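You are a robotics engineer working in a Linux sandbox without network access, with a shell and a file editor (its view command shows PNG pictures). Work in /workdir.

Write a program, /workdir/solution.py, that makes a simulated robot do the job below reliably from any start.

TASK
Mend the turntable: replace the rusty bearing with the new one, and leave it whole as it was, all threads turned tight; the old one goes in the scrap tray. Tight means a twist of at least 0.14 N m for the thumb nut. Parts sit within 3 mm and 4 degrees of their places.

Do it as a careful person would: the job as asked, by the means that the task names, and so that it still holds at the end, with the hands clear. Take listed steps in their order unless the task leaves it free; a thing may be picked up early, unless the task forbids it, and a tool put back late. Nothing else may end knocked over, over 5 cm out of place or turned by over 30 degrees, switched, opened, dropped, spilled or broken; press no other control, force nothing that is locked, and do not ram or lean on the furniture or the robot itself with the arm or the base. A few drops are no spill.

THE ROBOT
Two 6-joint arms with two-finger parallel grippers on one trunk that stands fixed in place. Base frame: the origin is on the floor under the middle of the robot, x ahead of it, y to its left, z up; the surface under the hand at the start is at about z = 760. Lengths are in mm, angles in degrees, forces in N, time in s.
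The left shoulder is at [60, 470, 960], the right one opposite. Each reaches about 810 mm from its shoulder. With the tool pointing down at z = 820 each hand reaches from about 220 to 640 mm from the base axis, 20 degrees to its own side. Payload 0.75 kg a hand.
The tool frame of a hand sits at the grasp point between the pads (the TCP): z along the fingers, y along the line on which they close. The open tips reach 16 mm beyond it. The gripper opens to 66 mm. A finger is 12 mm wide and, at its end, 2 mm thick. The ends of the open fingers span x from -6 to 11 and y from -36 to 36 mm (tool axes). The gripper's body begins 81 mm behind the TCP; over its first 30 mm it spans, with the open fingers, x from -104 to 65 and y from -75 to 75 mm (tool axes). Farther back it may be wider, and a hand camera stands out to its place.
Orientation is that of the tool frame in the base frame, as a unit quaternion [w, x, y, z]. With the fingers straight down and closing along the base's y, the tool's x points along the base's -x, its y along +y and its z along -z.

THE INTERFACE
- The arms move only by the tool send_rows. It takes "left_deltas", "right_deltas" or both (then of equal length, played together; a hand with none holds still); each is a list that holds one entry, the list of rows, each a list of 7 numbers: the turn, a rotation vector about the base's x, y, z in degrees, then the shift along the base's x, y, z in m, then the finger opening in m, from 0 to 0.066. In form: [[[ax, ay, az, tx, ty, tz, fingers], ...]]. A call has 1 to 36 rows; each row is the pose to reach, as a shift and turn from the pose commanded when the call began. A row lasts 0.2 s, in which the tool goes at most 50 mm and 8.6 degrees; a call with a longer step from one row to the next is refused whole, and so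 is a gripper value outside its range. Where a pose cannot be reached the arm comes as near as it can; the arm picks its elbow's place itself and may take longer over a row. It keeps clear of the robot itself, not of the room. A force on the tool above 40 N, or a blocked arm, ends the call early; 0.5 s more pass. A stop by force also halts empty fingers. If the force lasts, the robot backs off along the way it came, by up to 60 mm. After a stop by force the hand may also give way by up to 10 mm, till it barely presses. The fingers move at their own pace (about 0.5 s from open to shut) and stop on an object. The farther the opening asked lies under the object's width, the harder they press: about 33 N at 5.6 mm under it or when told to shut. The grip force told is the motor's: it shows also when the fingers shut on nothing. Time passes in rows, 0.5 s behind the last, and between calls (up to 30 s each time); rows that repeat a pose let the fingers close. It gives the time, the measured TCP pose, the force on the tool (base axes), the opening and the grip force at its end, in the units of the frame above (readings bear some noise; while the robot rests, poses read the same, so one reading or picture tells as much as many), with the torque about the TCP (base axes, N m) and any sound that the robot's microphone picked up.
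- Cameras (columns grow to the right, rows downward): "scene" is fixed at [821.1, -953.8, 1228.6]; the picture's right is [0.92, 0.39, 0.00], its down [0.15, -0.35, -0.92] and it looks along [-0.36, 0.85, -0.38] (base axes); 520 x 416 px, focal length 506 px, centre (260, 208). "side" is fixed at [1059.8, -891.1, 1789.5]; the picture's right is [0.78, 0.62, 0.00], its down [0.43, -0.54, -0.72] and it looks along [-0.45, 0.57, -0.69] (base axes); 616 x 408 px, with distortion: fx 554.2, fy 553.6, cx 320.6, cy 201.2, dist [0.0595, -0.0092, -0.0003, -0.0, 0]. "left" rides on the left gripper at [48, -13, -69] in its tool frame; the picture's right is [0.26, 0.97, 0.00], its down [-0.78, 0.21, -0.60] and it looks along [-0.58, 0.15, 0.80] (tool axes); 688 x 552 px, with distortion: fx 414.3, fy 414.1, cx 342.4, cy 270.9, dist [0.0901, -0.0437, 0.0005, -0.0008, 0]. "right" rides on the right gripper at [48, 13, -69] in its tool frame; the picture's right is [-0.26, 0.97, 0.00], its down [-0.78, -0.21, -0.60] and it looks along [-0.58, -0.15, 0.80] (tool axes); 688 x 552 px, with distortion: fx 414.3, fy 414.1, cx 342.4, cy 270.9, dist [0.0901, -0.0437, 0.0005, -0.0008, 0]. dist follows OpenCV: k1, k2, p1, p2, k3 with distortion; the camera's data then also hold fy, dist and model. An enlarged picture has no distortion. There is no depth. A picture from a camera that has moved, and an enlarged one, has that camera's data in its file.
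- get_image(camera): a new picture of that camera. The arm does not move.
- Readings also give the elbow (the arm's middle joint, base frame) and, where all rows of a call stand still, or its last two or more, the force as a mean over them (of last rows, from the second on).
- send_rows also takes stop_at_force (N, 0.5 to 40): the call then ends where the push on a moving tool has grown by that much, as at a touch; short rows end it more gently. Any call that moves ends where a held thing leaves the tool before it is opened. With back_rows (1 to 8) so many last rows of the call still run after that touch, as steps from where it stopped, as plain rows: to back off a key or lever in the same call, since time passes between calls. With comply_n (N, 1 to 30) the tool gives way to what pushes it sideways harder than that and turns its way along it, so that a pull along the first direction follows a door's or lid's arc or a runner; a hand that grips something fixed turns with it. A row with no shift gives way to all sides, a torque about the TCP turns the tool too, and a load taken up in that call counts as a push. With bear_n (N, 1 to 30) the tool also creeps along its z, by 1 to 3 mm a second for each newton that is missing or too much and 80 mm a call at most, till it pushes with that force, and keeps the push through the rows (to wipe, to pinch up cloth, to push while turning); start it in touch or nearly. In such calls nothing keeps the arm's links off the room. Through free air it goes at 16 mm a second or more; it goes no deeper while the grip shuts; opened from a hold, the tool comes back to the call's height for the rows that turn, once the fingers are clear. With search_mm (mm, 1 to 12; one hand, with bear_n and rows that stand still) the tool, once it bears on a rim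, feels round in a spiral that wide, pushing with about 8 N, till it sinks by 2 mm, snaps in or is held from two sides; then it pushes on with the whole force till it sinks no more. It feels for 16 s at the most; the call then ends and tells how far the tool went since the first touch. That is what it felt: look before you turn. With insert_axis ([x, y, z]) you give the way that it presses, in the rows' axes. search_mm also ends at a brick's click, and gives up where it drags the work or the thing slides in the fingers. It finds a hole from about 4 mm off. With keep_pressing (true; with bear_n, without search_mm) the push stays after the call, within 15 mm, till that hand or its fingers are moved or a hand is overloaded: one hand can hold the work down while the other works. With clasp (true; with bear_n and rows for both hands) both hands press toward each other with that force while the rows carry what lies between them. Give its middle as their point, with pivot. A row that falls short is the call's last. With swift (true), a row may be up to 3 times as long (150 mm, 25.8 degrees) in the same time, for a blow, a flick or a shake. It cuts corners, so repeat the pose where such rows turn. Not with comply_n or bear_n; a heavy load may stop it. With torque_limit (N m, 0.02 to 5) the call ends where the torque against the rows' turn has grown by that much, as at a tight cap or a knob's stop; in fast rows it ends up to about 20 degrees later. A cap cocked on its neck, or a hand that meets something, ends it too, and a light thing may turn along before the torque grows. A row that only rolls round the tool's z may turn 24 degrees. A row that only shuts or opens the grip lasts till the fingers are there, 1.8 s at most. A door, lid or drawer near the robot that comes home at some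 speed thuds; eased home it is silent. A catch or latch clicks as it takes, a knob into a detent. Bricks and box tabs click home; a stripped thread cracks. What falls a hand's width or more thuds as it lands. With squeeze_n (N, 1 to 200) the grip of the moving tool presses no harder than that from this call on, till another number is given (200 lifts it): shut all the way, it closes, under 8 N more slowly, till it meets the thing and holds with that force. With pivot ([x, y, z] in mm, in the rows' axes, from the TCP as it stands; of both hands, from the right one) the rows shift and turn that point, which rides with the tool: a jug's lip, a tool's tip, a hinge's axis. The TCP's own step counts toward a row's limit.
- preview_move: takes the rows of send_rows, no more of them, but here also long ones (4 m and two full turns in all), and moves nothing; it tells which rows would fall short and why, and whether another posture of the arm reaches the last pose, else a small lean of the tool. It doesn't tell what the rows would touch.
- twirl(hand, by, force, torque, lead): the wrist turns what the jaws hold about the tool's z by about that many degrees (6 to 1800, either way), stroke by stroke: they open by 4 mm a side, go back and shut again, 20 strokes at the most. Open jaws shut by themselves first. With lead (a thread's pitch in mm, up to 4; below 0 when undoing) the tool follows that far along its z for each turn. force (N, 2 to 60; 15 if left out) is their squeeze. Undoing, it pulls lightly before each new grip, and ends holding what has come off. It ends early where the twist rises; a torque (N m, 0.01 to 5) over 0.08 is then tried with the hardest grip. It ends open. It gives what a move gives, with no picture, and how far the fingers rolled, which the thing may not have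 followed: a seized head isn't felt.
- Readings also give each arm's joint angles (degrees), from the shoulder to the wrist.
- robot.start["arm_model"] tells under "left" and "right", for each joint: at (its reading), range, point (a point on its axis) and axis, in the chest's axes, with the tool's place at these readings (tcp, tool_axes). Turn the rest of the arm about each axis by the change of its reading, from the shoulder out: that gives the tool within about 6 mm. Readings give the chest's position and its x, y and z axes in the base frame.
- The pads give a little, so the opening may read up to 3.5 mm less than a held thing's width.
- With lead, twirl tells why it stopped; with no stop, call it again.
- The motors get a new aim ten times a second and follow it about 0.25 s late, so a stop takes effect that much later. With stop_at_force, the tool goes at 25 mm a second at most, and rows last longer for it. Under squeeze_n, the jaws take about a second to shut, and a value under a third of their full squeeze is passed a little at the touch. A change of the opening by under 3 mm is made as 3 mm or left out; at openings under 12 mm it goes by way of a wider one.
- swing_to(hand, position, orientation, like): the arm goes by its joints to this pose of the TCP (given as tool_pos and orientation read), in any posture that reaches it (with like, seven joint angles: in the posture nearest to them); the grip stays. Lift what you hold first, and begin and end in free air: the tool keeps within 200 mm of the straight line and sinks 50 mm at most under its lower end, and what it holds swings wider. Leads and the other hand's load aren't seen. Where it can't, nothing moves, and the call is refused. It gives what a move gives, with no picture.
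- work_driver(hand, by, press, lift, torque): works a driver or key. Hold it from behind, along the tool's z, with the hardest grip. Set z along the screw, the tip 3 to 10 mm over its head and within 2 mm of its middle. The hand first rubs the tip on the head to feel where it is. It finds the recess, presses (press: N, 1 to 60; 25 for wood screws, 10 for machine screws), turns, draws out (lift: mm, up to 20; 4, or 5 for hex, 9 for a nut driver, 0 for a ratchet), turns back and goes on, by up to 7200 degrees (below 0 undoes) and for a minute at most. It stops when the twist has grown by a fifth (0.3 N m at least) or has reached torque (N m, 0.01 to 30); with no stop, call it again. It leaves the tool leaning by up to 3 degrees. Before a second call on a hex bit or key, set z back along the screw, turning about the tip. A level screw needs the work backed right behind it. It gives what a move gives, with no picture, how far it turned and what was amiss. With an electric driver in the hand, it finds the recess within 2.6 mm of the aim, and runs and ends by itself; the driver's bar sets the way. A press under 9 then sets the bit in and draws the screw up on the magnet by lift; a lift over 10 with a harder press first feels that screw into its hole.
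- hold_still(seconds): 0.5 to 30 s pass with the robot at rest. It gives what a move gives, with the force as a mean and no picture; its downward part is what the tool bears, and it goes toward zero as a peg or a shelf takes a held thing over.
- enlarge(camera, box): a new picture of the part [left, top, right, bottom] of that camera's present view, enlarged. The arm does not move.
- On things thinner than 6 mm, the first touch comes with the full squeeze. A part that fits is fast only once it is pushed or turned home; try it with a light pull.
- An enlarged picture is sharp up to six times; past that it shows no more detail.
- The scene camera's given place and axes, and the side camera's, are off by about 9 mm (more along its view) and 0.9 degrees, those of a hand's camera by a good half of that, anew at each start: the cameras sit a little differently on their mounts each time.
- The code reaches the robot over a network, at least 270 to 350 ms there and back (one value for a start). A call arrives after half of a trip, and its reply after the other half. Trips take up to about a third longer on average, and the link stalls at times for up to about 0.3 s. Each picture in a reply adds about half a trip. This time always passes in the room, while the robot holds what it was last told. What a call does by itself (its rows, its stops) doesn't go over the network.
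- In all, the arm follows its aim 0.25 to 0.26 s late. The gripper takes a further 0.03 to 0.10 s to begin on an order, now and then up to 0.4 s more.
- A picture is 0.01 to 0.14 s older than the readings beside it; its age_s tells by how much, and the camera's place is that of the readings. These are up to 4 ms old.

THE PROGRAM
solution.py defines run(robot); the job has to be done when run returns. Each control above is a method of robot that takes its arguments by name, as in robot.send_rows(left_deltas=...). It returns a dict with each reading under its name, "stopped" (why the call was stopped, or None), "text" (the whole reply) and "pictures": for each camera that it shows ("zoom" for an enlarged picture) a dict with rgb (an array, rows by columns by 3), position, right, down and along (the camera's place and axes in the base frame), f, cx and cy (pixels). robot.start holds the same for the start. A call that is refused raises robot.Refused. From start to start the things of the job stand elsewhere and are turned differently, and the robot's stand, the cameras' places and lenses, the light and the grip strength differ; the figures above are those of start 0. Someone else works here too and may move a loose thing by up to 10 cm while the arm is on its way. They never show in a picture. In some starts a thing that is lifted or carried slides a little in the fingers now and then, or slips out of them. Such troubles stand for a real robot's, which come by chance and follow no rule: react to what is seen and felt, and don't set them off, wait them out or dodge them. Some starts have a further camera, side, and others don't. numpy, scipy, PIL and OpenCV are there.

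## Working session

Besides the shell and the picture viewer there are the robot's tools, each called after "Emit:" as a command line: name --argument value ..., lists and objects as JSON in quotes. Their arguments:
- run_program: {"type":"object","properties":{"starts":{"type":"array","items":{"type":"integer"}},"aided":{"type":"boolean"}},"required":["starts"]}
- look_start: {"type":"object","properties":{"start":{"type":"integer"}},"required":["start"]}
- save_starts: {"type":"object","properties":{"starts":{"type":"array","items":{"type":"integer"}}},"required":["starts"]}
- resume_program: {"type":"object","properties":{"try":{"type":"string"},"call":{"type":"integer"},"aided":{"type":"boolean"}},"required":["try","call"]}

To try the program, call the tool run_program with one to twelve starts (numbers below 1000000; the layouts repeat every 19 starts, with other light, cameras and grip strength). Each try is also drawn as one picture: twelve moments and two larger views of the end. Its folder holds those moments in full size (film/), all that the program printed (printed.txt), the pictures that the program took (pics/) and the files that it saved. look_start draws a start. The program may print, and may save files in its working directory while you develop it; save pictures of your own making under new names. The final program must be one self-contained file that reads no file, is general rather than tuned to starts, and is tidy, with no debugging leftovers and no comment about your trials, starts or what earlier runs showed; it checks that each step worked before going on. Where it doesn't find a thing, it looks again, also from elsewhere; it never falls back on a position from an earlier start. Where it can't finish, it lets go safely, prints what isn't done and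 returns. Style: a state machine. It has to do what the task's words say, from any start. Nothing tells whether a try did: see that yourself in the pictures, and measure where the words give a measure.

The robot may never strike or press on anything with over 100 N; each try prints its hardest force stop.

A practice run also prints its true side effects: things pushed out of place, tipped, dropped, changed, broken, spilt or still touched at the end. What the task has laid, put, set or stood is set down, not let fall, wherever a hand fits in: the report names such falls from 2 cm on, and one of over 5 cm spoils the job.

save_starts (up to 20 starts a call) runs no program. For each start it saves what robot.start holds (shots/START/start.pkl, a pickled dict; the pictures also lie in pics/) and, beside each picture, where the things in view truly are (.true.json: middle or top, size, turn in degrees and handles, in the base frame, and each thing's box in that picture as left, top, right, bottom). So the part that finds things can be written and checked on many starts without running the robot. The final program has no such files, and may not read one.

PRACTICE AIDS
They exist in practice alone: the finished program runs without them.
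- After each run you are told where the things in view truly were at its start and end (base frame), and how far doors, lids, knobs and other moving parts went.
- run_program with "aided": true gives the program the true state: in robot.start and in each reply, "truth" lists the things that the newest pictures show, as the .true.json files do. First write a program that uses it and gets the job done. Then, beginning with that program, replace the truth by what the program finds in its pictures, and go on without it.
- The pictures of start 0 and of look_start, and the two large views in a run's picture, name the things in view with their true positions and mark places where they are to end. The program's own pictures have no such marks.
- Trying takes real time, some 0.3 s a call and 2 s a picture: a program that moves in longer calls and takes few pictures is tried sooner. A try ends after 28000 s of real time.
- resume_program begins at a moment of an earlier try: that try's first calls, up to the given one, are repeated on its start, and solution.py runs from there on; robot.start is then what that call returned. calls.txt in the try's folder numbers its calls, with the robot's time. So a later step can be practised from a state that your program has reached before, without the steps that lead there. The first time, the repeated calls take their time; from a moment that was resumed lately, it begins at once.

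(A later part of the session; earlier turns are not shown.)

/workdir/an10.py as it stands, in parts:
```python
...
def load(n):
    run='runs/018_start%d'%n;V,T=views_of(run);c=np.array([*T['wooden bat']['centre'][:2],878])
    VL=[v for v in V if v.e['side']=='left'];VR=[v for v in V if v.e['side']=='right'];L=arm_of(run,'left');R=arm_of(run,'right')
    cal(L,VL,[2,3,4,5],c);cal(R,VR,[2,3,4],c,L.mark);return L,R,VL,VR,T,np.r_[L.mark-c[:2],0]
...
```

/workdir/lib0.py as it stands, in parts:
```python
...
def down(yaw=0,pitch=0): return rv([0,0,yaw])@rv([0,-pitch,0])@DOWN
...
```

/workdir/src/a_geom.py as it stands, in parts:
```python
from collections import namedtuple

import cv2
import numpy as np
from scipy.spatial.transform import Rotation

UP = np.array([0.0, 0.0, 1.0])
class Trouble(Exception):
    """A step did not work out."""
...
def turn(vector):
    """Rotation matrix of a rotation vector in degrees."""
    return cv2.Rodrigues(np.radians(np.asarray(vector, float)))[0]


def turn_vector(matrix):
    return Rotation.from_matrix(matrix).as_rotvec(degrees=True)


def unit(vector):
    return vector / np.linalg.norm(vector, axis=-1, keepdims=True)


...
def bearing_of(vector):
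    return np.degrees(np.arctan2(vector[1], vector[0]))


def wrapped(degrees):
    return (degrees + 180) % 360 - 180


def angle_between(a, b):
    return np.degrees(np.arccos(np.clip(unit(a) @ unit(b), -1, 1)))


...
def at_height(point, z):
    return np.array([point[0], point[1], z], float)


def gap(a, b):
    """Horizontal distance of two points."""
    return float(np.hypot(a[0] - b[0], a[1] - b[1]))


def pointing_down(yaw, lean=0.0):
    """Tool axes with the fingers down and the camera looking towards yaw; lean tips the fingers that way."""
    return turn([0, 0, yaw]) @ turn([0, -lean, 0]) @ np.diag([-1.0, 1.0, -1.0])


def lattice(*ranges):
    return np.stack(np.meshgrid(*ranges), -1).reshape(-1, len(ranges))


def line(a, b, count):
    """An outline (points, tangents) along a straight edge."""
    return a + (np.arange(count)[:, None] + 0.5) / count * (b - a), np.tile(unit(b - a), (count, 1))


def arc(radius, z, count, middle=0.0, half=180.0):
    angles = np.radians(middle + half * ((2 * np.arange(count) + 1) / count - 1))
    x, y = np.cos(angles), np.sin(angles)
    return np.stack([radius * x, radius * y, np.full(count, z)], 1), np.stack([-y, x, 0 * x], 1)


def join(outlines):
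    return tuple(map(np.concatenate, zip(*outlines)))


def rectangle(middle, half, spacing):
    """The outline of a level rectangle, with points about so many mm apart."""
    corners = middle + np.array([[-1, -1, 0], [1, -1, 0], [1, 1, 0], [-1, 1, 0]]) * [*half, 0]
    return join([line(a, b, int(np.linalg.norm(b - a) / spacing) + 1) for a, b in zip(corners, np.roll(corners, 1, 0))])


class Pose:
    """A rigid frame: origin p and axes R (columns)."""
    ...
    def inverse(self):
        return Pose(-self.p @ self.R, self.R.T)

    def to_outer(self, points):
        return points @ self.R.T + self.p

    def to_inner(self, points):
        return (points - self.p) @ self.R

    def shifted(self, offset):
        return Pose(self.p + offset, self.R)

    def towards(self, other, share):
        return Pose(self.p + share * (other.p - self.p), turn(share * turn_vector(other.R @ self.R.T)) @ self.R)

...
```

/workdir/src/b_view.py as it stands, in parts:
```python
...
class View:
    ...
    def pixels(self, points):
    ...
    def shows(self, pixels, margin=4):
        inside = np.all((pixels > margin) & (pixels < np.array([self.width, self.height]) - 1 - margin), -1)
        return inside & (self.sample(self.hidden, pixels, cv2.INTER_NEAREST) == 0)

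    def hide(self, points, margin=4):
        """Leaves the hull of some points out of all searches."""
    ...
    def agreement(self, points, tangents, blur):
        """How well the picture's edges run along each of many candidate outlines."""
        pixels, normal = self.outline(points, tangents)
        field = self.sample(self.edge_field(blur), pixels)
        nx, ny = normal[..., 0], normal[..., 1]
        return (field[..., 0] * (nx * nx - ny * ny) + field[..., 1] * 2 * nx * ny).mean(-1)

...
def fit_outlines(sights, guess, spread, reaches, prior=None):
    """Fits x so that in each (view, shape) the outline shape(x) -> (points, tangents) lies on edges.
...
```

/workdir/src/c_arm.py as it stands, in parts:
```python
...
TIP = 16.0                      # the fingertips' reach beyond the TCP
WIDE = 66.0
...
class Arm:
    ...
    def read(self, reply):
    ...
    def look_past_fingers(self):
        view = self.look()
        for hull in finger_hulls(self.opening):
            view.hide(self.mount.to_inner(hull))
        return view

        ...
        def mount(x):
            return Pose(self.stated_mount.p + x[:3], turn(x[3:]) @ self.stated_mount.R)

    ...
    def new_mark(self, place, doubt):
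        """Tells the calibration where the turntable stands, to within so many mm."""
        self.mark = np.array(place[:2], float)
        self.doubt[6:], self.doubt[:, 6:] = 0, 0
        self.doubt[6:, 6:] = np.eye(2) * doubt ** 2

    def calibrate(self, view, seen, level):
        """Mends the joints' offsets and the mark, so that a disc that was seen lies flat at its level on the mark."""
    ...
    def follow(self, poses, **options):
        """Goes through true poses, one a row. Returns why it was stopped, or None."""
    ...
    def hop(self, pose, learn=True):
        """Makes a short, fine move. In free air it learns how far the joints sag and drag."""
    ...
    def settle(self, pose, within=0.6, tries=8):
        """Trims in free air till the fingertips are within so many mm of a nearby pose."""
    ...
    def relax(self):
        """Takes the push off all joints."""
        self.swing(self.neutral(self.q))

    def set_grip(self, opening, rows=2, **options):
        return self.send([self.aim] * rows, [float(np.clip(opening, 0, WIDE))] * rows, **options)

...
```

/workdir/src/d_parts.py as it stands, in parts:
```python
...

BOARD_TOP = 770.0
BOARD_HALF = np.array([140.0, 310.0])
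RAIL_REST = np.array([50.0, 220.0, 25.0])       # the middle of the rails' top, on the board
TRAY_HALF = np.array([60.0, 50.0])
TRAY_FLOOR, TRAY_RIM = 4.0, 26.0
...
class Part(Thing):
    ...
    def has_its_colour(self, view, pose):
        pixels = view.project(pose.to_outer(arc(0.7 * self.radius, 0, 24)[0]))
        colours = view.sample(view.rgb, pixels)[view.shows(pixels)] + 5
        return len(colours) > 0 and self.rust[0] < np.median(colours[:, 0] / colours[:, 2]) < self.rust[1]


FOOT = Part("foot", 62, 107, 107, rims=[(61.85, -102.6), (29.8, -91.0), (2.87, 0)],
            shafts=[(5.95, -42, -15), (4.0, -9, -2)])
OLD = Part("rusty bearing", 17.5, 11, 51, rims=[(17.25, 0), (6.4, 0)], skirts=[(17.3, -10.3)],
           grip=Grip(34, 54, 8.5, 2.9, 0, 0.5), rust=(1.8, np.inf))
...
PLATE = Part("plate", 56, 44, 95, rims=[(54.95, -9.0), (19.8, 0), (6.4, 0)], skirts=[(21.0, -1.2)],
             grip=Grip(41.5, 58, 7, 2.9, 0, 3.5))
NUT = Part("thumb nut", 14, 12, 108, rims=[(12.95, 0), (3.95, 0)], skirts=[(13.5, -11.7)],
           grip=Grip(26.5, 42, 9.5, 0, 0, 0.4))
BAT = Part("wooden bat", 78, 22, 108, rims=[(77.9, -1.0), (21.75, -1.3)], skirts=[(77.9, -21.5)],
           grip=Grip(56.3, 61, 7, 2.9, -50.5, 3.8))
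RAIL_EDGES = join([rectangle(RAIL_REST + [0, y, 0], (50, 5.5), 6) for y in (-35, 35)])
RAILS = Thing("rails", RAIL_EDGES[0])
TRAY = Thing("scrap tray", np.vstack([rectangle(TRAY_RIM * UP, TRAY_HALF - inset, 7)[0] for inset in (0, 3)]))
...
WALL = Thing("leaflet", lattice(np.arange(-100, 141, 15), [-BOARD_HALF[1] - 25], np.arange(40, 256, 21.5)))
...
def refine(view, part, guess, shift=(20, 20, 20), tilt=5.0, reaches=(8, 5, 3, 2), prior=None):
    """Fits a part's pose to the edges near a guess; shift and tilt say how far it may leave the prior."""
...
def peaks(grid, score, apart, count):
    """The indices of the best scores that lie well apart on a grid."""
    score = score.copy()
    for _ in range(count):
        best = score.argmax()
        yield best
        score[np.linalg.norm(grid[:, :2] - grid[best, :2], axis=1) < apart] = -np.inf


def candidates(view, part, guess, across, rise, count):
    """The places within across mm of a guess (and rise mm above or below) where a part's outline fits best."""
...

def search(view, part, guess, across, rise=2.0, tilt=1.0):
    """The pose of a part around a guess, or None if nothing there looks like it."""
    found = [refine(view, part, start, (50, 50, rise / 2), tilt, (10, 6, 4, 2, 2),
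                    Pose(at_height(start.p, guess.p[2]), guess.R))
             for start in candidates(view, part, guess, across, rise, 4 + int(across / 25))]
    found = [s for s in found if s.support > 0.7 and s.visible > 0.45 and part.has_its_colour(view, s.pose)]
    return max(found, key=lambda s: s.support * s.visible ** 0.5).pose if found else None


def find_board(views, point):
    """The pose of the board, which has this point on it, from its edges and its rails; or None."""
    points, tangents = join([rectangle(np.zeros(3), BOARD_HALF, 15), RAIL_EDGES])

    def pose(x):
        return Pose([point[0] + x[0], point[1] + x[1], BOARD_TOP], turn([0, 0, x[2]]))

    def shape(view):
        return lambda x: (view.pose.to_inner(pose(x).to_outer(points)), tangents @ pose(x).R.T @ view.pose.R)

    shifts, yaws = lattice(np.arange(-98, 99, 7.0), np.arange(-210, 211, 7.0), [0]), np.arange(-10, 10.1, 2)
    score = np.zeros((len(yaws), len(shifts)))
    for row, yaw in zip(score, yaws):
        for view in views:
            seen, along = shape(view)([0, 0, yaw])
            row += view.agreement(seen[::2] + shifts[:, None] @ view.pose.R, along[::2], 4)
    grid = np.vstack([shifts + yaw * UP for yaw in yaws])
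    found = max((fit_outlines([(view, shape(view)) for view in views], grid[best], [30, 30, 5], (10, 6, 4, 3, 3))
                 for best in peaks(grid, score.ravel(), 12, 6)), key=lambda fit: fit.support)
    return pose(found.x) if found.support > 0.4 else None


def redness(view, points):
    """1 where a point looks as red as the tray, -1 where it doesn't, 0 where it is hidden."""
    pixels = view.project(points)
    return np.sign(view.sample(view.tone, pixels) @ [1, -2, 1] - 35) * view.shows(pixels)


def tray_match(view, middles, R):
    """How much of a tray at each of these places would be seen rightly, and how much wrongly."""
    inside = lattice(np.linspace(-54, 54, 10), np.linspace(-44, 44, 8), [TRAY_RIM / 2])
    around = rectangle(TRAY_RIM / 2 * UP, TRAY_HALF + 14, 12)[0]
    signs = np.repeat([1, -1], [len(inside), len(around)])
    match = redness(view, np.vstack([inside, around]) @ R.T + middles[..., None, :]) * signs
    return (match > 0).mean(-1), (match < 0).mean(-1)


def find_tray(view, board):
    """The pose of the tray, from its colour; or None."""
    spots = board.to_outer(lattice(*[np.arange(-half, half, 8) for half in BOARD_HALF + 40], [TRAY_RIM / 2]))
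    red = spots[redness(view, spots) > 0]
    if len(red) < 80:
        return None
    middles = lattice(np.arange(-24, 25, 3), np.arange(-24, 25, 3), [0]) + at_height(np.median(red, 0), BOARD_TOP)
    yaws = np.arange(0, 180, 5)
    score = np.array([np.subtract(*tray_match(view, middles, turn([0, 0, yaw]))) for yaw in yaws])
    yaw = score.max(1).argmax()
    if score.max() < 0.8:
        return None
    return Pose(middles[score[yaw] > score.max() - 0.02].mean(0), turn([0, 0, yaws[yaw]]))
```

View /workdir/tmp/m.png

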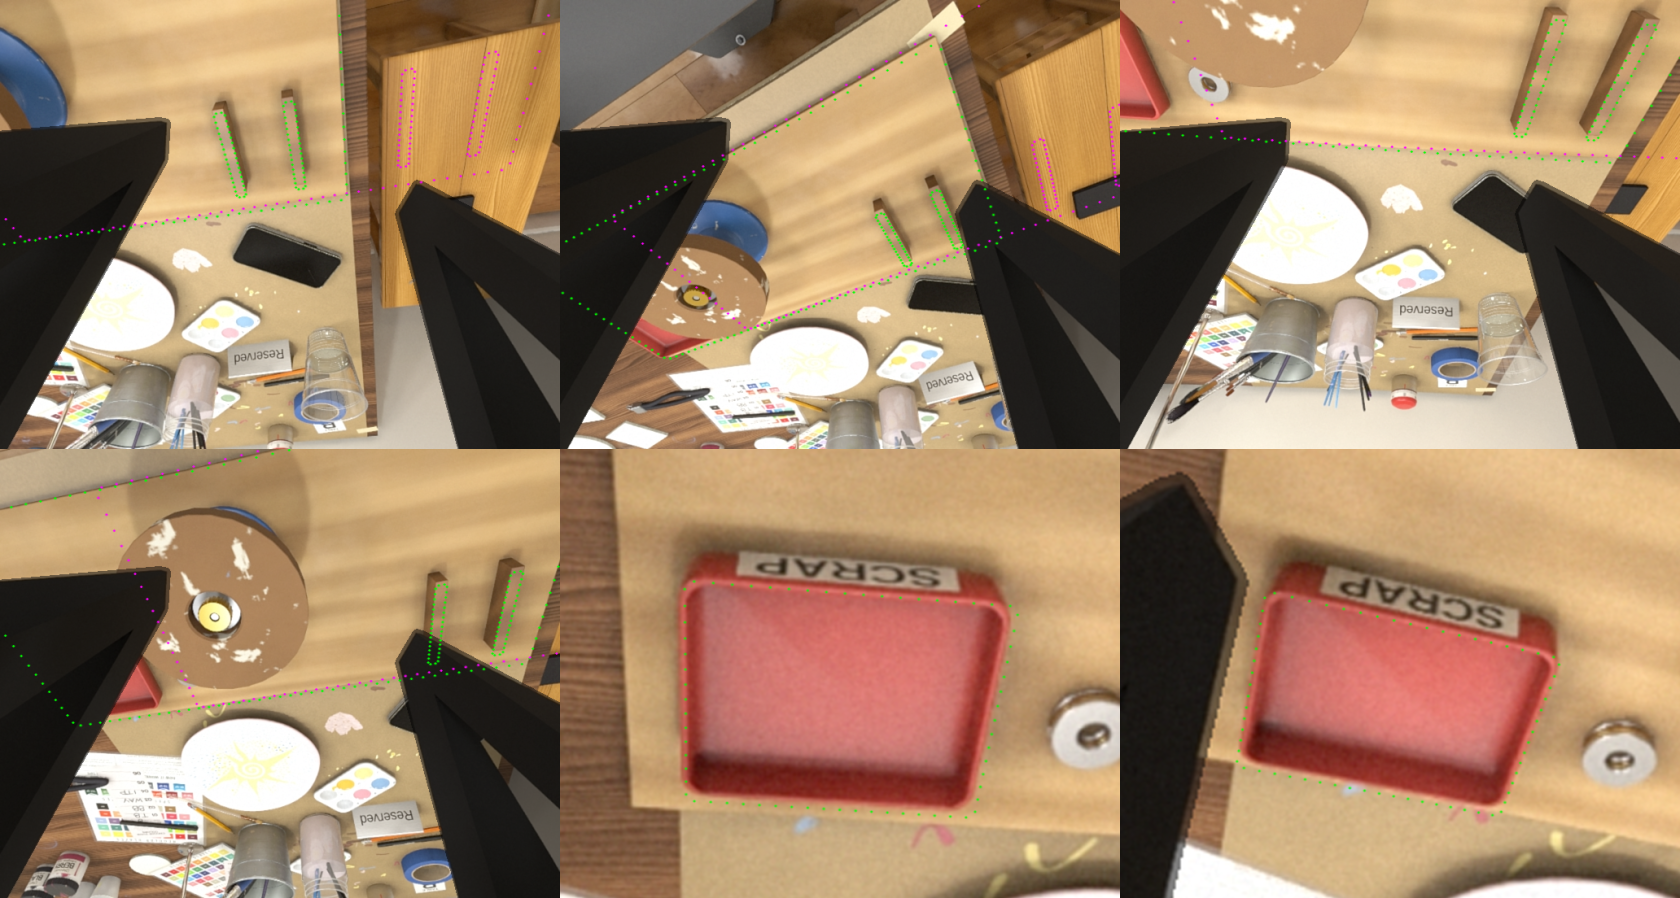

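```bash
cd /workdir && python3 - <<'EOF'
import re
s=open('src/d_parts.py').read()
s=s.replace("""for best in peaks(grid, score.ravel(), 12, 6)), key=lambda fit: fit.support)""","""for best in peaks(grid, score.ravel(), 12, 8)), key=lambda fit: (fit.support - 0.25) * fit.visible)""")
open('src/d_parts.py','w').write(s)
EOF
cat > an11.py <<'EOF'
from an10 import *
def sil(pose,eye,top,bot,z):
    e=pose.to_inner(eye);out=[]
    for ax in (0,1):
        for sg in (-1,1):
            near=sg*e[ax]>top[ax];h=bot if near else top
            a=np.zeros(3);a[ax]=sg*h[ax];a[2]=0.5 if near else z;d=np.zeros(3);d[1-ax]=TRAY_HALF[1-ax]-10
            out.append(line(a-d,a+d,14))
    return join(out)
ims=[]
for n in (0,1,6,7,12,14,16,17):
    L,R,VL,VR,T,g=load(n);b=T['repair board']
    B=find_board([VL[6],VL[7],VL[9]],L.mark);B2=find_board([VL[6],VL[7],VL[9],VR[6]],L.mark)
    print(n,'board',[((B.p-g)[:2]-b['centre'][:2],round(bearing_of(B.R[:,0])-b['yaw']-90,1)) for B in (B,B2)])
    t=T['scrap tray'];P=Pose(np.r_[t['centre'][:2],770]+g,turn([0,0,t['yaw']]))
    for v in VR[5:]:
        def pose(x): return Pose(P.p+[x[0],x[1],0],P.R@turn([0,0,x[2]]))
        def shape(x):
            p,t=sil(P,v.pose.p,TRAY_HALF+x[3:5],TRAY_HALF+x[3:5],26);M=v.pose.inverse()*pose(x);return M.to_outer(p),t@M.R.T
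        f=fit_outlines([(v,shape)],np.zeros(5),[20,20,10,5,5],(10,6,4,2,2))
        if f.visible>0.6: print('    ',f.x,'%.2f %.2f'%(f.support,f.visible))
EOF
python3 an11.py
```

```text
0 board [(array([-2.65, -0.39]), np.float64(0.3)), (array([-3.38, -0.13]), np.float64(0.1))]
     [-4.49  0.4   0.53 -2.23 -1.71] 0.95 1.00
     [-4.44  0.31  0.62 -2.11 -2.23] 0.98 1.00
     [-2.47  0.08  0.35 -0.19 -0.15] 0.95 0.70
1 board [(array([-2.93,  0.83]), np.float64(-0.3)), (array([-2.52,  0.78]), np.float64(-0.3))]
     [ 0.76 -1.09  0.27  1.   -1.7 ] 0.96 0.93
     [ 0.5  -1.27  0.73  1.09 -2.12] 0.98 1.00
     [-0.43 -1.2   0.21  1.26 -0.22] 0.98 0.80
     [ 1.7   0.99  0.3  -1.77 -1.84] 0.94 0.86
6 board [(array([0.2 , 0.51]), np.float64(1.3)), (array([-1.59,  0.85]), np.float64(1.0))]
     [-0.7  -0.54  0.63 -2.38 -2.29] 0.96 1.00
     [-1.42 -0.72  0.91  0.7  -2.52] 0.96 1.00
     [-1.61 -2.41  0.46 -1.37 -2.26] 0.98 0.91
     [-0.46 -0.13  0.83 -1.72 -2.46] 0.98 0.77
7 board [(array([-2.85, -0.36]), np.float64(0.4)), (array([-4.89, -0.24]), np.float64(0.1))]
     [-2.82 -1.95  0.09 -2.63 -1.59] 0.98 1.00
     [-2.72 -1.4   0.28 -0.98 -2.06] 0.98 1.00
     [-3.89 -3.35 -0.06 -1.38 -1.5 ] 0.96 1.00
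     [-0.58 -2.9   0.01 -1.38 -1.27] 0.97 0.66
12 board [(array([-1.94,  0.38]), np.float64(-1.2)), (array([-2.1 ,  0.56]), np.float64(-1.3))]
     [-2.01 -0.89 -0.6  -1.94 -4.88] 0.95 1.00
     [-4.86 -0.47 -0.32 -2.   -2.17] 1.00 0.93
14 board [(array([-5.69,  2.31]), np.float64(0.6)), (array([-5.67,  2.32]), np.float64(0.6))]
     [ 0.48 -1.   -0.51 -2.22 -1.15] 0.96 1.00
     [ 1.25 -1.25 -0.32  2.14 -1.51] 0.98 1.00
     [-1.35 -2.9  -0.64 -4.   -1.27] 0.95 0.77
16 board [(array([-3.21, -1.29]), np.float64(0.1)), (array([-3.67, -1.23]), np.float64(-0.1))]
     [-3.19 -1.28 -1.31 -2.58 -1.94] 0.95 1.00
     [-2.05 -0.15 -1.15 -2.46 -2.41] 0.91 1.00
17 board [(array([-1.88,  2.14]), np.float64(0.5)), (array([-1.49,  1.75]), np.float64(0.6))]
     [-1.6  -1.29  0.63  0.13 -1.36] 0.98 1.00
     [-1.9  -1.92  1.32  1.08 -0.15] 0.97 0.61
     [-1.89 -1.16  0.51 -0.05 -1.53] 0.96 0.80
     [ 0.39 -1.3   0.67 -2.47 -0.45] 1.00 0.61
```

```bash
cd /workdir && python3 - <<'EOF'
s=open('src/d_parts.py').read()
i=s.index('def find_tray(')
s=s[:i]+'''def tray_outline(eye):
    """The edges of the tray against the board, as they show from eye, in the tray's frame."""
    edges = []
    for out, along in ((0, 1), (1, 0)):
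        for sign in (-1, 1):
            middle = sign * (TRAY_HALF[out] - 1.5) * np.eye(3)[out] + TRAY_RIM * UP * (sign * eye[out] < TRAY_HALF[out])
            half = (TRAY_HALF[along] - 10) * np.eye(3)[along]
            edges.append(line(middle - half, middle + half, 14))
    return join(edges)


def find_tray(view, board):
    """The pose of the tray, from its colour and then its edges; or None."""
    spots = board.to_outer(lattice(*[np.arange(-half, half, 8) for half in BOARD_HALF + 40], [TRAY_RIM / 2]))
    red = spots[redness(view, spots) > 0]
    if len(red) < 80:
        return None
    middles = lattice(np.arange(-24, 25, 3), np.arange(-24, 25, 3), [0]) + at_height(np.median(red, 0), BOARD_TOP)
    yaws = np.arange(0, 180, 5)
    score = np.array([np.subtract(*tray_match(view, middles, turn([0, 0, yaw]))) for yaw in yaws])
    if score.max() < 0.7:
        return None
    best = score.max(1).argmax()
    middle = middles[score[best] > score.max() - 0.02].mean(0)

    def fitted(yaw):
        guess = [middle[0], middle[1], yaw]
        outline = tray_outline(on_board(guess).to_inner(view.pose.p))
        return fit_outlines([(view, flat_shape(view, outline))], guess, [20, 20, 15], (20, 12, 8, 5, 4))

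    found = max(map(fitted, yaws[best] + np.array([0, 90])), key=lambda fit: fit.support)
    return on_board(found.x) if found.support > 0.4 and found.visible > 0.55 else None
'''
i=s.index('def find_board(');j=s.index('def redness(')
s=s[:i]+'''def on_board(x):
    """The pose at (x, y, yaw) on the level of the board."""
    return Pose([x[0], x[1], BOARD_TOP], turn([0, 0, x[2]]))


def flat_shape(view, outline):
    """An outline as the camera has it, for each (x, y, yaw) on the board."""
    def shape(x):
        placed = view.pose.inverse() * on_board(x)
        return placed.to_outer(outline[0]), outline[1] @ placed.R.T
    return shape


def find_board(views, point):
    """The pose of the board, which has this point on it, from its edges and its rails; or None."""
    outline = join([rectangle(np.zeros(3), BOARD_HALF, 15), RAIL_EDGES])
    sights = [(view, flat_shape(view, outline)) for view in views]
    shifts, yaws = lattice(np.arange(-98, 99, 7.0), np.arange(-210, 211, 7.0), [0]), np.arange(-10, 10.1, 2)
    score = np.zeros((len(yaws), len(shifts)))
    for row, yaw in zip(score, yaws):
        for view, shape in sights:
            seen, along = shape(at_height(point, yaw))
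            row += view.agreement(seen[::2] + shifts[:, None] @ view.pose.R, along[::2], 4)
    grid = np.vstack([at_height(point, yaw) + shifts for yaw in yaws])
    found = max((fit_outlines(sights, grid[best], [30, 30, 5], (10, 6, 4, 3, 3)) for best in peaks(grid, score.ravel(), 12, 8)),
                key=lambda fit: (fit.support - 0.25) * fit.visible)
    return on_board(found.x) if found.support > 0.4 else None


'''+s[j:]
open('src/d_parts.py','w').write(s)
EOF
cat > an11.py <<'EOF'
from an10 import *
for n in (0,1,6,7,12,14,16,17):
    L,R,VL,VR,T,g=load(n);b=T['repair board']
    B=find_board([VL[6],VL[7],VL[9]],L.mark)
    t=T['scrap tray'];out=[]
    for v in VR[5:]:
        tr=find_tray(v,B);out.append(tr and np.r_[(tr.p-g)[:2]-t['centre'][:2],(bearing_of(tr.R[:,0])-t['yaw']+90)%180-90].round(1).tolist())
    print(n,(B.p-g)[:2]-b['centre'][:2],out)
print(L.points,L.axes,R.axes,L.home.p,L.home.axis,L.limits)
EOF
python3 an11.py
```

```text
0 [-2.65 -0.39] [[-4.3, 0.5, 0.8], [-3.9, 0.3, 0.8], [-3.8, -1.3, 0.4]]
1 [-2.93  0.83] [[7.4, 0.8, 8.0], [0.7, 1.8, 0.8], [7.3, -1.4, -89.8], [11.0, 2.0, 2.4], None]
6 [0.2  0.51] [[-0.1, -1.0, 1.3], [-0.6, 1.8, 1.2], [1.4, -2.1, -4.4], [0.8, -0.1, 0.9], None]
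7 [-2.85 -0.36] [[-2.6, -0.8, 0.2], [-2.3, 1.1, 0.4], [6.3, -6.4, -89.8], [11.2, -2.9, -0.0], None]
12 [-1.94  0.38] [[-4.9, -1.0, -0.8], [-4.6, -0.6, -0.9], None]
14 [-5.69  2.31] [[0.7, -1.8, -0.3], [1.4, 2.6, -0.3], [-1.2, -5.2, -0.4]]
16 [-3.21 -1.29] [[-3.6, -2.6, -1.3], [-3.2, 0.1, -1.0], None]
17 [-1.88  2.14] [[10.7, -4.9, 0.7], None, [5.3, -3.3, 0.5], [2.5, -2.0, -1.0], None]
[[  60.   470.   912.1]
 [  60.   470.   960.1]
 [ 107.1  415.  1257.2]
 [ 235.8  264.7 1286.7]
 [ 300.1  189.5 1301.4]
 [ 299.4  190.2 1196.7]] [[ 0.    0.   -1.  ]
 [ 0.76  0.65  0.  ]
 [ 0.76  0.65  0.  ]
 [-0.64  0.75 -0.15]
 [ 0.76  0.65 -0.  ]
 [ 0.01 -0.01  1.  ]] [[ 0.    0.    1.  ]
 [-0.88  0.48  0.  ]
 [-0.88  0.48  0.  ]
 [ 0.46  0.85  0.25]
 [-0.88  0.48  0.  ]
 [-0.01 -0.01 -1.  ]] [ 298.9  190.8 1101.7] [-0.01  0.01 -1.  ] [[-175.  175.]
 [-104.   70.]
 [   2.  178.]
 [-175.  175.]
 [-105.  126.]
 [-175.  175.]]
```

```bash
cd /workdir && python3 - <<'EOF'
s=open('src/d_parts.py').read()
i=s.index('def tray_match(')
s=s[:i]+'''def tray_match(view, middles, yaw):
    """How well a tray at each of these places matches the picture: red within its rim, and not red around it."""
    R = turn([0, 0, yaw])
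    eye = (view.pose.p - middles.mean(0)) @ R
    inside = np.vstack([rectangle(TRAY_RIM * UP, TRAY_HALF - inset, 14)[0] for inset in (3, 6, 11, 20)])
    around = np.vstack([rectangle(np.zeros(3), TRAY_HALF + margin, 14)[0] for margin in (1, 4, 9)])
    facing = np.any((np.abs(around[:, :2]) > TRAY_HALF) & (np.sign(around[:, :2]) * eye[:2] > TRAY_HALF), 1)
    around[~facing, 2] = TRAY_RIM
    signs = np.repeat([1, -1], [len(inside), len(around)])
    return (redness(view, np.vstack([inside, around]) @ R.T + middles[:, None]) * signs).mean(1)


def find_tray(view, board):
    """The pose of the tray, from its colour; or None."""
    spots = board.to_outer(lattice(*[np.arange(-half, half, 8) for half in BOARD_HALF + 40], [TRAY_RIM / 2]))
    red = spots[redness(view, spots) > 0]
    if len(red) < 80:
        return None
    middles = lattice(np.arange(-26, 27, 2), np.arange(-26, 27, 2), [0]) + at_height(np.median(red, 0), BOARD_TOP)
    yaws = np.arange(0, 180, 3)
    score = np.array([tray_match(view, middles, yaw) for yaw in yaws])
    best = score.max(1).argmax()
    if score.max() < 0.65:
        return None
    return on_board(at_height(middles[score[best] > score.max() - 0.02].mean(0), yaws[best]))
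'''
open('src/d_parts.py','w').write(s)
EOF
sed -i '$d' an11.py; time python3 an11.py
```

```text
0 [-2.65 -0.39] [[-3.9, 0.9, -1.0], [-6.0, 0.5, -1.0], [-1.8, 0.1, -1.0]]
1 [-2.93  0.83] [[0.9, 2.3, -1.0], [-0.9, 2.1, -1.0], [2.8, 2.8, -1.0], [0.9, 1.7, -1.0], None]
6 [0.2  0.51] [[-1.4, -0.0, -1.0], [-3.0, 1.6, -1.0], [-1.4, -3.6, -1.0], [-2.2, 0.7, -1.0], None]
7 [-2.85 -0.36] [[-2.8, -1.6, 0.0], [-3.4, -0.2, 0.0], [-1.8, -4.6, 0.0], [-1.8, -3.6, 0.0], None]
12 [-1.94  0.38] [[-3.8, 0.2, 0.0], [-6.5, 0.1, 0.0], None]
14 [-5.69  2.31] [[-0.4, -0.7, -1.0], [0.9, 2.7, -1.0], [-0.4, -4.6, -1.0]]
16 [-3.21 -1.29] [[-2.9, -1.3, -3.0], [-3.0, -0.3, -3.0], None]
17 [-1.88  2.14] [[0.1, -0.3, -1.0], None, [1.5, -1.0, -1.0], None, None]
real	0m46.722s
user	0m47.756s
sys	0m1.696s
```

```bash
cd /workdir && python3 - <<'EOF'
s=open('src/a_geom.py').read()
s=s.replace('''def pointing_down(''','''def distance_to_rod(points, a, b):
    """How near the points come to the stretch from a to b."""
    share = np.clip((points - a) @ (b - a) / ((b - a) @ (b - a)), 0, 1)
    return np.linalg.norm(points - a - share[:, None] * (b - a), axis=1).min(initial=np.inf)


def pointing_down(''')
s=s.replace("from collections import namedtuple\n","from collections import namedtuple\nfrom enum import Enum\n")
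open('src/a_geom.py','w').write(s)
s=open('src/d_parts.py').read()
s=s.replace('''def search(view, part, guess, across, rise=2.0, tilt=1.0):
    """The pose of a part around a guess, or None if nothing there looks like it."""
''','''def search(view, part, guess, across, rise=2.0, tilt=1.0, allowed=lambda point: True):
    """The pose of a part around a guess, or None if nothing there looks like it."""
''')
s=s.replace('''if s.support > 0.7 and s.visible > 0.45 and part.has_its_colour(view, s.pose)]''','''if s.support > 0.66 and s.visible > 0.4 and allowed(s.pose.p)
             and part.has_its_colour(view, s.pose)]''')
s=s.replace("BOARD_TOP = 770.0\n","TABLE_TOP, BOARD_TOP = 760.0, 770.0\n")
open('src/d_parts.py','w').write(s)
EOF
cat > src/e_site.py <<'EOF'


# ---------------------------------------------------------------- what lies where

class Site:
    """The places of all things but the one that is held. stack lists what is on the spindle, from the foot up."""

    def __init__(self):
        self.board = None
        self.places = {}
        self.stack = [FOOT, OLD, PLATE, NUT, BAT]
        self.missing = set()

    def set_board(self, board):
        self.board = self.places[RAILS] = self.places[WALL] = board

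    def obstacles(self, *but):
        return np.vstack([np.zeros((0, 3))] + [pose.to_outer(thing.body) for thing, pose in self.places.items()
                                               if thing not in but])

    def seat(self, part):
        """The point where the top of a part belongs on the spindle."""
        return at_height(self.places[FOOT].p, BOARD_TOP + part.seat)

    def rails(self):
        return self.board.to_outer(RAIL_REST + BAT.height * UP)

    def in_tray(self, point):
        return TRAY in self.places and np.all(np.abs(self.places[TRAY].to_inner(point)[:2]) < TRAY_HALF)

    def inside_board(self, points):
        """How far points lie from the board's edge; below 0 outside."""
        return (BOARD_HALF - np.abs(self.board.to_inner(points)[..., :2])).min(-1)

    def rest(self, part, point):
        """Where the top of a part lies when it is put down at a point."""
        if gap(point, self.places[FOOT].p) < 20:
            return at_height(point, BOARD_TOP + part.seat)
        if part is BAT and gap(point, self.rails()) < 35:
            return at_height(point, self.rails()[2])
        floor = BOARD_TOP + TRAY_FLOOR if self.in_tray(point) else BOARD_TOP if self.inside_board(point) > 0 else TABLE_TOP
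        return at_height(point, floor + part.height)

    def note(self, part, point):
        """Takes a part's place. What is on the spindle moves together."""
        if part in self.stack:
            for other in self.stack:
                level = self.places[other].p[2] if other in self.places else BOARD_TOP + other.seat
                self.places[other] = Pose(at_height(point, level))
        self.places[part] = Pose(point)
        self.missing.discard(part)

    def remove(self, part):
        self.places.pop(part, None)
        if part in self.stack:
            self.stack.remove(part)

    def add(self, part, point):
        """A part has come to lie at a point, on the spindle or elsewhere."""
        self.remove(part)
        self.places[part] = Pose(point)
        self.missing.discard(part)
        if gap(point, self.places[FOOT].p) < 8:
            self.stack.append(part)

    def free_spots(self, part, wanted, count=12):
        """Roomy places for a part on the board, of those that are wanted."""
        spots = self.board.to_outer(lattice(*[np.arange(-half, half + 1, 10) for half in BOARD_HALF], [part.height]))
        spots = spots[self.inside_board(spots) > 20 + part.radius / 2]
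        spots = spots[[wanted(spot) for spot in spots]]
        if len(spots) == 0:
            return []
        room = cKDTree(self.obstacles(part)[:, :2]).query(spots[:, :2])[0] - part.radius
        score = np.where(room > 8, np.minimum(room, 70) - 0.1 * np.linalg.norm(spots - self.places[FOOT].p, axis=1), -np.inf)
        return [spots[best] for best in peaks(spots, score, 25, count)]


# ---------------------------------------------------------------- hands at work

UPPER_ARM, FOREARM, WRIST_TO_TCP = 306.0, 300.0, 200.0
EASY_REACH, FULL_REACH = 560.0, 590.0       # from the shoulder to the wrist
CAMERA, SIGHT = np.array([48.0, 0, -69]), np.array([-0.36, 0, 0.933])      # a clear line of sight, in tool axes


def hand_boxes(opening):
    """The hand as boxes in tool axes: their lowest and their highest corners."""
    half = opening / 2
    boxes = np.array([(-6, 10, half + 6, 6, TIP), (-10, 12, half + 11.5, -6, 6), (-15, 15, half + 18, -20, -6),
                      (-23, 26, half + 28, -44, -20), (-30, 30, 75, -81, -44), (-104, 65, 75, -WRIST_TO_TCP, -81)])
    return boxes[:, [0, 2, 3]] * [1, -1, 1], boxes[:, [1, 2, 4]]


def hold_of(part, lean):
    """The pose of a part in tool axes, when it is gripped by a tool that leans."""
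    R = pointing_down(0, lean).T
    depth = part.grip.depth - 5 * np.sin(np.radians(lean))
    return Pose(np.array([part.grip.x, part.grip.y, TIP]) + depth * R @ UP, R)


def tool_at(point, yaw, hold):
    """The tool's pose that has a held part upright at a point."""
    return Pose(point, turn([0, 0, yaw])) * hold.inverse()


class Hand(Arm):
    """An arm that knows the site. hold is the pose of the held part in tool axes."""

    def __init__(self, robot, side, site):
        super().__init__(robot, side)
        self.site = site
        self.held = self.hold = None
        self.parked = False

    # -- room and reach

    def stretch(self, pose):
        return np.linalg.norm(pose.p - WRIST_TO_TCP * pose.axis - self.shoulder)

    def radial(self, point):
        return bearing_of(point - self.shoulder)

    def yaw_of(self, pose):
        """The tool's yaw, counted so that the wrist can roll from any such yaw to any other."""
        return self.radial(pose.p) + wrapped(bearing_of(pose.R[:, 1]) - 90 - self.radial(pose.p))

    def clearance(self, pose, points, opening, part=None, hold=None):
        """The distance from the forearm, the hand and a held part to the nearest of some points."""
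        wrist = pose.p - WRIST_TO_TCP * pose.axis
        span = min(self.stretch(pose), UPPER_ARM + FOREARM)
        way, along = unit(wrist - self.shoulder), (span ** 2 + UPPER_ARM ** 2 - FOREARM ** 2) / (2 * span)
        elbow = self.shoulder + along * way + np.sqrt(max(UPPER_ARM ** 2 - along ** 2, 0)) * unit(UP - way[2] * way)
        least = distance_to_rod(points[points[:, 2] > wrist[2] - 120], elbow, wrist) - 35
        local = pose.to_inner(points[np.linalg.norm(points - pose.p + 90 * pose.axis, axis=1) < 240])
        low, high = hand_boxes(opening)
        outside = np.maximum(np.maximum(low - local[:, None], local[:, None] - high), 0)
        least = min(least, np.linalg.norm(outside, axis=2).min(initial=100))
        if part:
            x, y, z = hold.to_inner(local).T
            least = min(least, np.hypot(np.maximum(np.hypot(x, y) - part.radius, 0),
                                        np.maximum(-part.height - z, 0)).min(initial=100))
        return least

    def effort(self, part, point, yaw, hold):
        """How awkward it is to grip or set down a part at a point; infinite if it can't be done."""
        tool = tool_at(point, yaw, hold)
        skew = abs(wrapped(yaw - self.radial(tool.p)))
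        stretch = max(self.stretch(tool), self.stretch(tool.shifted(110 * UP)) - 10)
        if stretch > FULL_REACH or skew > 150:
            return np.inf
        on_spindle = gap(point, self.site.places[FOOT].p) < 20
        points = self.site.obstacles(part, *(self.site.stack if on_spindle else []))
        opening = part.grip.width + 10 if self.site.in_tray(point) else part.grip.opening
        room = min(self.clearance(tool.shifted(rise * UP), points, opening) for rise in (0, 35, 70))
        return np.inf if room < 2 else max(25 - room, 0) + 0.3 * max(stretch - EASY_REACH, 0) + 0.04 * skew

    # -- getting about

    def watch(self, stopped):
        """Raises Trouble if a move was cut short or the held part is gone."""
        if self.held and self.opening < self.held.grip.width - 6:
            part = self.held
            self.site.missing.add(part)
            self.site.places[part] = Pose(self.site.rest(part, (self.pose * self.hold).p))
            self.held, self.load = None, 0.0
            raise Trouble("the %s slipped out of the fingers" % part.name)
        if stopped:
            raise Trouble("the %s arm was stopped: %s" % (self.side, stopped))

    def within_reach(self, pose):
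        """A pose, drawn in towards the robot's middle as far as need be."""
        middle = at_height([250, 100 * self.outward], pose.p[2])
        while self.stretch(pose) > FULL_REACH + 5 and gap(pose.p, middle) > 5:
            pose = pose.shifted(4 * unit(middle - pose.p))
        return pose

    def leg(self, a, b, step):
        """Poses along the straight way from a to b."""
        spin = self.yaw_of(b) - self.yaw_of(a)
        unspun = Pose(b.p, turn([0, 0, -spin]) @ b.R)
        angle = abs(spin) + np.linalg.norm(turn_vector(unspun.R @ a.R.T))
        count = int(max(np.linalg.norm(b.p - a.p) / step, angle / 7.5)) + 1
        poses = [(a.towards(unspun, share), turn([0, 0, share * spin])) for share in np.arange(1, count + 1) / count]
        return [self.within_reach(Pose(pose.p, R @ pose.R)) for pose, R in poses]

    def route(self, goal, margin=18.0):
        """The corners of the lowest way to a pose that keeps clear of everything: up, across and down."""
        start, points = self.pose, self.site.obstacles()

        def is_clear(pose):
            aside = min(gap(pose.p, end.p) + 1.5 * np.linalg.norm(turn_vector(pose.R @ end.R.T)) for end in (start, goal))
            return aside < 4 or self.clearance(pose, points, self.opening, self.held, self.hold) > min(margin, 0.5 * aside)

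        for level in np.arange(min(start.p[2], goal.p[2]), 1140, 12):
            corners = [self.within_reach(Pose(at_height(end.p, level), end.R)) for end in (start, goal) if level > end.p[2] + 1]
            corners.append(goal)
            if all(is_clear(pose) for a, b in zip([start] + corners, corners) for pose in self.leg(a, b, 10)):
                return corners
        raise Trouble("the %s hand finds no free way" % self.side)

    def travel(self, goal):
        self.parked = False
        for corner in self.route(goal):
            self.watch(self.follow(self.leg(self.pose, corner, 25 if self.held else 40)))

    def park(self):
        if not self.parked:
            self.travel(Pose([150, 260 * self.outward, 1080], pointing_down(-45 * self.outward)))
            self.parked = True

    def open(self, opening=WIDE):
        if abs(opening - self.grip) > 0.5:
            self.set_grip(opening, 3)

    # -- looking

    def view(self):
        """A picture without the fingers and what they hold."""
        view = self.look_past_fingers()
        if self.held:
            view.hide((self.mount.inverse() * self.hold).to_outer(self.held.hull), 8)
        return view

    def look_at(self, point, distance, skew=0.0, lowest=0.0):
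        """Takes a picture of a point from about that far, with the camera skewed from the arm's direction."""
        points, options = self.site.obstacles(), []
        for further, lean, aside in lattice(np.arange(0, 201, 25), np.arange(0, 41, 8), [0, -20, 20, -45, 45]):
            R = pointing_down(self.radial(point) + skew + aside, lean)
            pose = Pose(point - R @ (CAMERA + (distance + further) * SIGHT), R)
            if self.stretch(pose) < FULL_REACH and pose.p[2] > lowest:
                options.append((further / 8 + lean / 4 + abs(aside) / 10, pose))
        best, least = None, np.inf
        for cost, pose in sorted(options, key=lambda option: option[0]):
            if cost < least and self.clearance(pose, points, self.opening, self.held, self.hold) > 25:
                hidden = distance_to_rod(points[points[:, 2] > point[2] + 30], pose.to_outer(CAMERA), point) < 25
                best, least = min((best, least), (pose, cost + 20 * hidden), key=lambda option: option[1])
        if best is None:
            raise Trouble("the %s hand can't look at %s" % (self.side, np.round(point)))
        self.travel(best)
        return self.view()

    def sight(self, part, across=25.0, view=None):
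        """Looks for a part near its known place and notes where it is. Returns its pose, or None."""
        view = view or self.view()
        seen = search(view, part, self.site.places[part], across, rise=8, tilt=3)
        if seen is None:
            return None
        level = BOARD_TOP + part.seat if part in self.site.stack else self.site.rest(part, seen.p)[2]
        if part.radius > 50 and abs(seen.p[2] - level) < 5 and angle_between(seen.axis, UP) < 3:
            self.new_mark(seen.p, 1000)
            seen = self.calibrate(view, seen, level)
        self.site.note(part, seen.p)
        return seen

    def must_sight(self, part, across=25.0):
        seen = self.sight(part, across)
        if seen is None:
            self.site.missing.add(part)
            raise Trouble("the %s is not where it was" % part.name)
        return seen

    def check_hold(self):
        """Measures how the held part sits in the fingers."""
        view = self.look_past_fingers()
        guess = self.pose * self.hold
        starts = [guess] + candidates(view, self.held, guess, 6, 6, 3)
        seen = max((refine(view, self.held, start, (3, 3, 3), 2.0, prior=guess) for start in starts), key=lambda s: s.support)
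        if seen.support > 0.6:
            self.hold = self.pose.inverse() * seen.pose

    def sight_past_load(self, part, yaw):
        """Looks at a part on the spindle from the nearest place where the held part doesn't hide it."""
        view, place = self.view(), self.site.places[part]
        above = self.site.seat(NUT) + (self.held.height + 20) * UP
        telltales = place.to_outer(arc(16, 0, 8)[0]), place.to_outer(part.hull)

        def cost(offset):
            tool = tool_at(above + offset, yaw, self.hold)
            camera = tool * self.mount
            top, whole = (view.shows(view.pixels(camera.to_inner(points)), 15).mean() for points in telltales)
            return np.linalg.norm(offset) + 300 * (1 - top) + 400 * max(0.65 - whole, 0) + 1000 * (self.stretch(tool) > FULL_REACH)

        offset = min(lattice(np.arange(-105, 106, 15), np.arange(-105, 106, 15), [0, 25, 50]), key=cost)
        self.travel(tool_at(above + offset, yaw, self.hold))
        return self.must_sight(part, 40)

    # -- taking and setting down

    def level(self):
        """The height of the held part's top."""
        return (self.pose * self.hold).p[2]

    def descend(self, point, yaw, step=4.0):
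        """Lowers the hold towards a point and a little past it, till it touches. Returns how far above it stopped."""
        for z in np.arange(self.level() - step, point[2] - 9, -step):
            self.watch(self.hop(tool_at(at_height(point, z), yaw, self.hold), learn=False))
            if self.level() - z > 2.8:
                break
        return self.level() - point[2]

    def rise(self, height, step=14.0):
        """Goes straight up in short, fine moves."""
        origin = self.pose
        for z in np.linspace(0, height, int(height / step) + 2)[1:]:
            self.watch(self.hop(origin.shifted(z * UP), learn=False))

    def reach_round(self, part, yaw, lean):
        """Brings the open fingers round a part."""
        self.hold = hold_of(part, lean)
        self.open(part.grip.opening)

        def over(rise):
            return tool_at(self.site.places[part].p + rise * UP, yaw, self.hold)

        self.travel(over(90))
        self.must_sight(part, 45)
        self.travel(over(part.grip.depth + 14))
        self.must_sight(part, 10)
        self.settle(over(part.grip.depth + 4), 0.7)
        self.watch(self.hop(over(part.grip.depth / 2), learn=False))
        for _ in range(3):
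            self.watch(self.hop(over(0), learn=False))
            if self.level() - self.site.places[part].p[2] < 1.2:
                return
        if self.level() - self.site.places[part].p[2] > 2.5:
            raise Trouble("the fingers don't get round the %s" % part.name)

    def take(self, part, yaw, lean):
        """Grips a part and lifts it free."""
        self.reach_round(part, yaw, lean)
        place = Pose(self.site.places[part].p, turn([0, 0, yaw]))
        self.hold = self.pose.inverse() * place
        self.hold.p[1] = part.grip.y
        self.set_grip(0)
        if abs(self.opening - part.grip.width) > 3:
            raise Trouble("the fingers missed the %s" % part.name)
        free = self.site.seat(NUT)[2] + part.height + 10 if part in self.site.stack else place.p[2] + 12
        self.site.remove(part)
        self.held, self.load, self.load_centre = part, part.grip.weight, self.hold.p
        self.rise(max(free - place.p[2], 12))
        self.check_hold()

    def let_go(self, opening):
        """Opens the fingers round a part that has come to rest."""
        self.site.add(self.held, (self.pose * self.hold).p)
        self.held, self.load = None, 0.0
        self.relax()
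        self.open(opening)

    def put(self, point, yaw):
        """Sets the held part down at a point and lifts the hand off it."""
        part = self.held
        self.travel(tool_at(point + (30 + self.site.in_tray(point) * TRAY_RIM) * UP, yaw, self.hold))
        self.check_hold()
        self.travel(tool_at(point + 12 * UP, yaw, self.hold))
        self.settle(tool_at(point + 7 * UP, yaw, self.hold), 1.5)
        if self.descend(point, yaw) > 6:
            self.rise(25)
            raise Trouble("something lies in the way of the %s" % part.name)
        self.let_go(part.grip.width + 10 if self.site.in_tray(point) else part.grip.opening)
        self.rise(part.grip.depth + 5)
EOF
sed -i 's/^from scipy.spatial.transform import Rotation/from scipy.spatial import cKDTree\nfrom scipy.spatial.transform import Rotation/' src/a_geom.py
python3 - <<'EOF'
s=open('/workdir/src/d_parts.py').read()
s=s.replace('''    for _ in range(count):
        best = score.argmax()
        yield best''','''    for _ in range(count):
        best = score.argmax()
        if score[best] == -np.inf:
            return
        yield best''')
open('/workdir/src/d_parts.py','w').write(s)
EOF
```

```text
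(no output)
```

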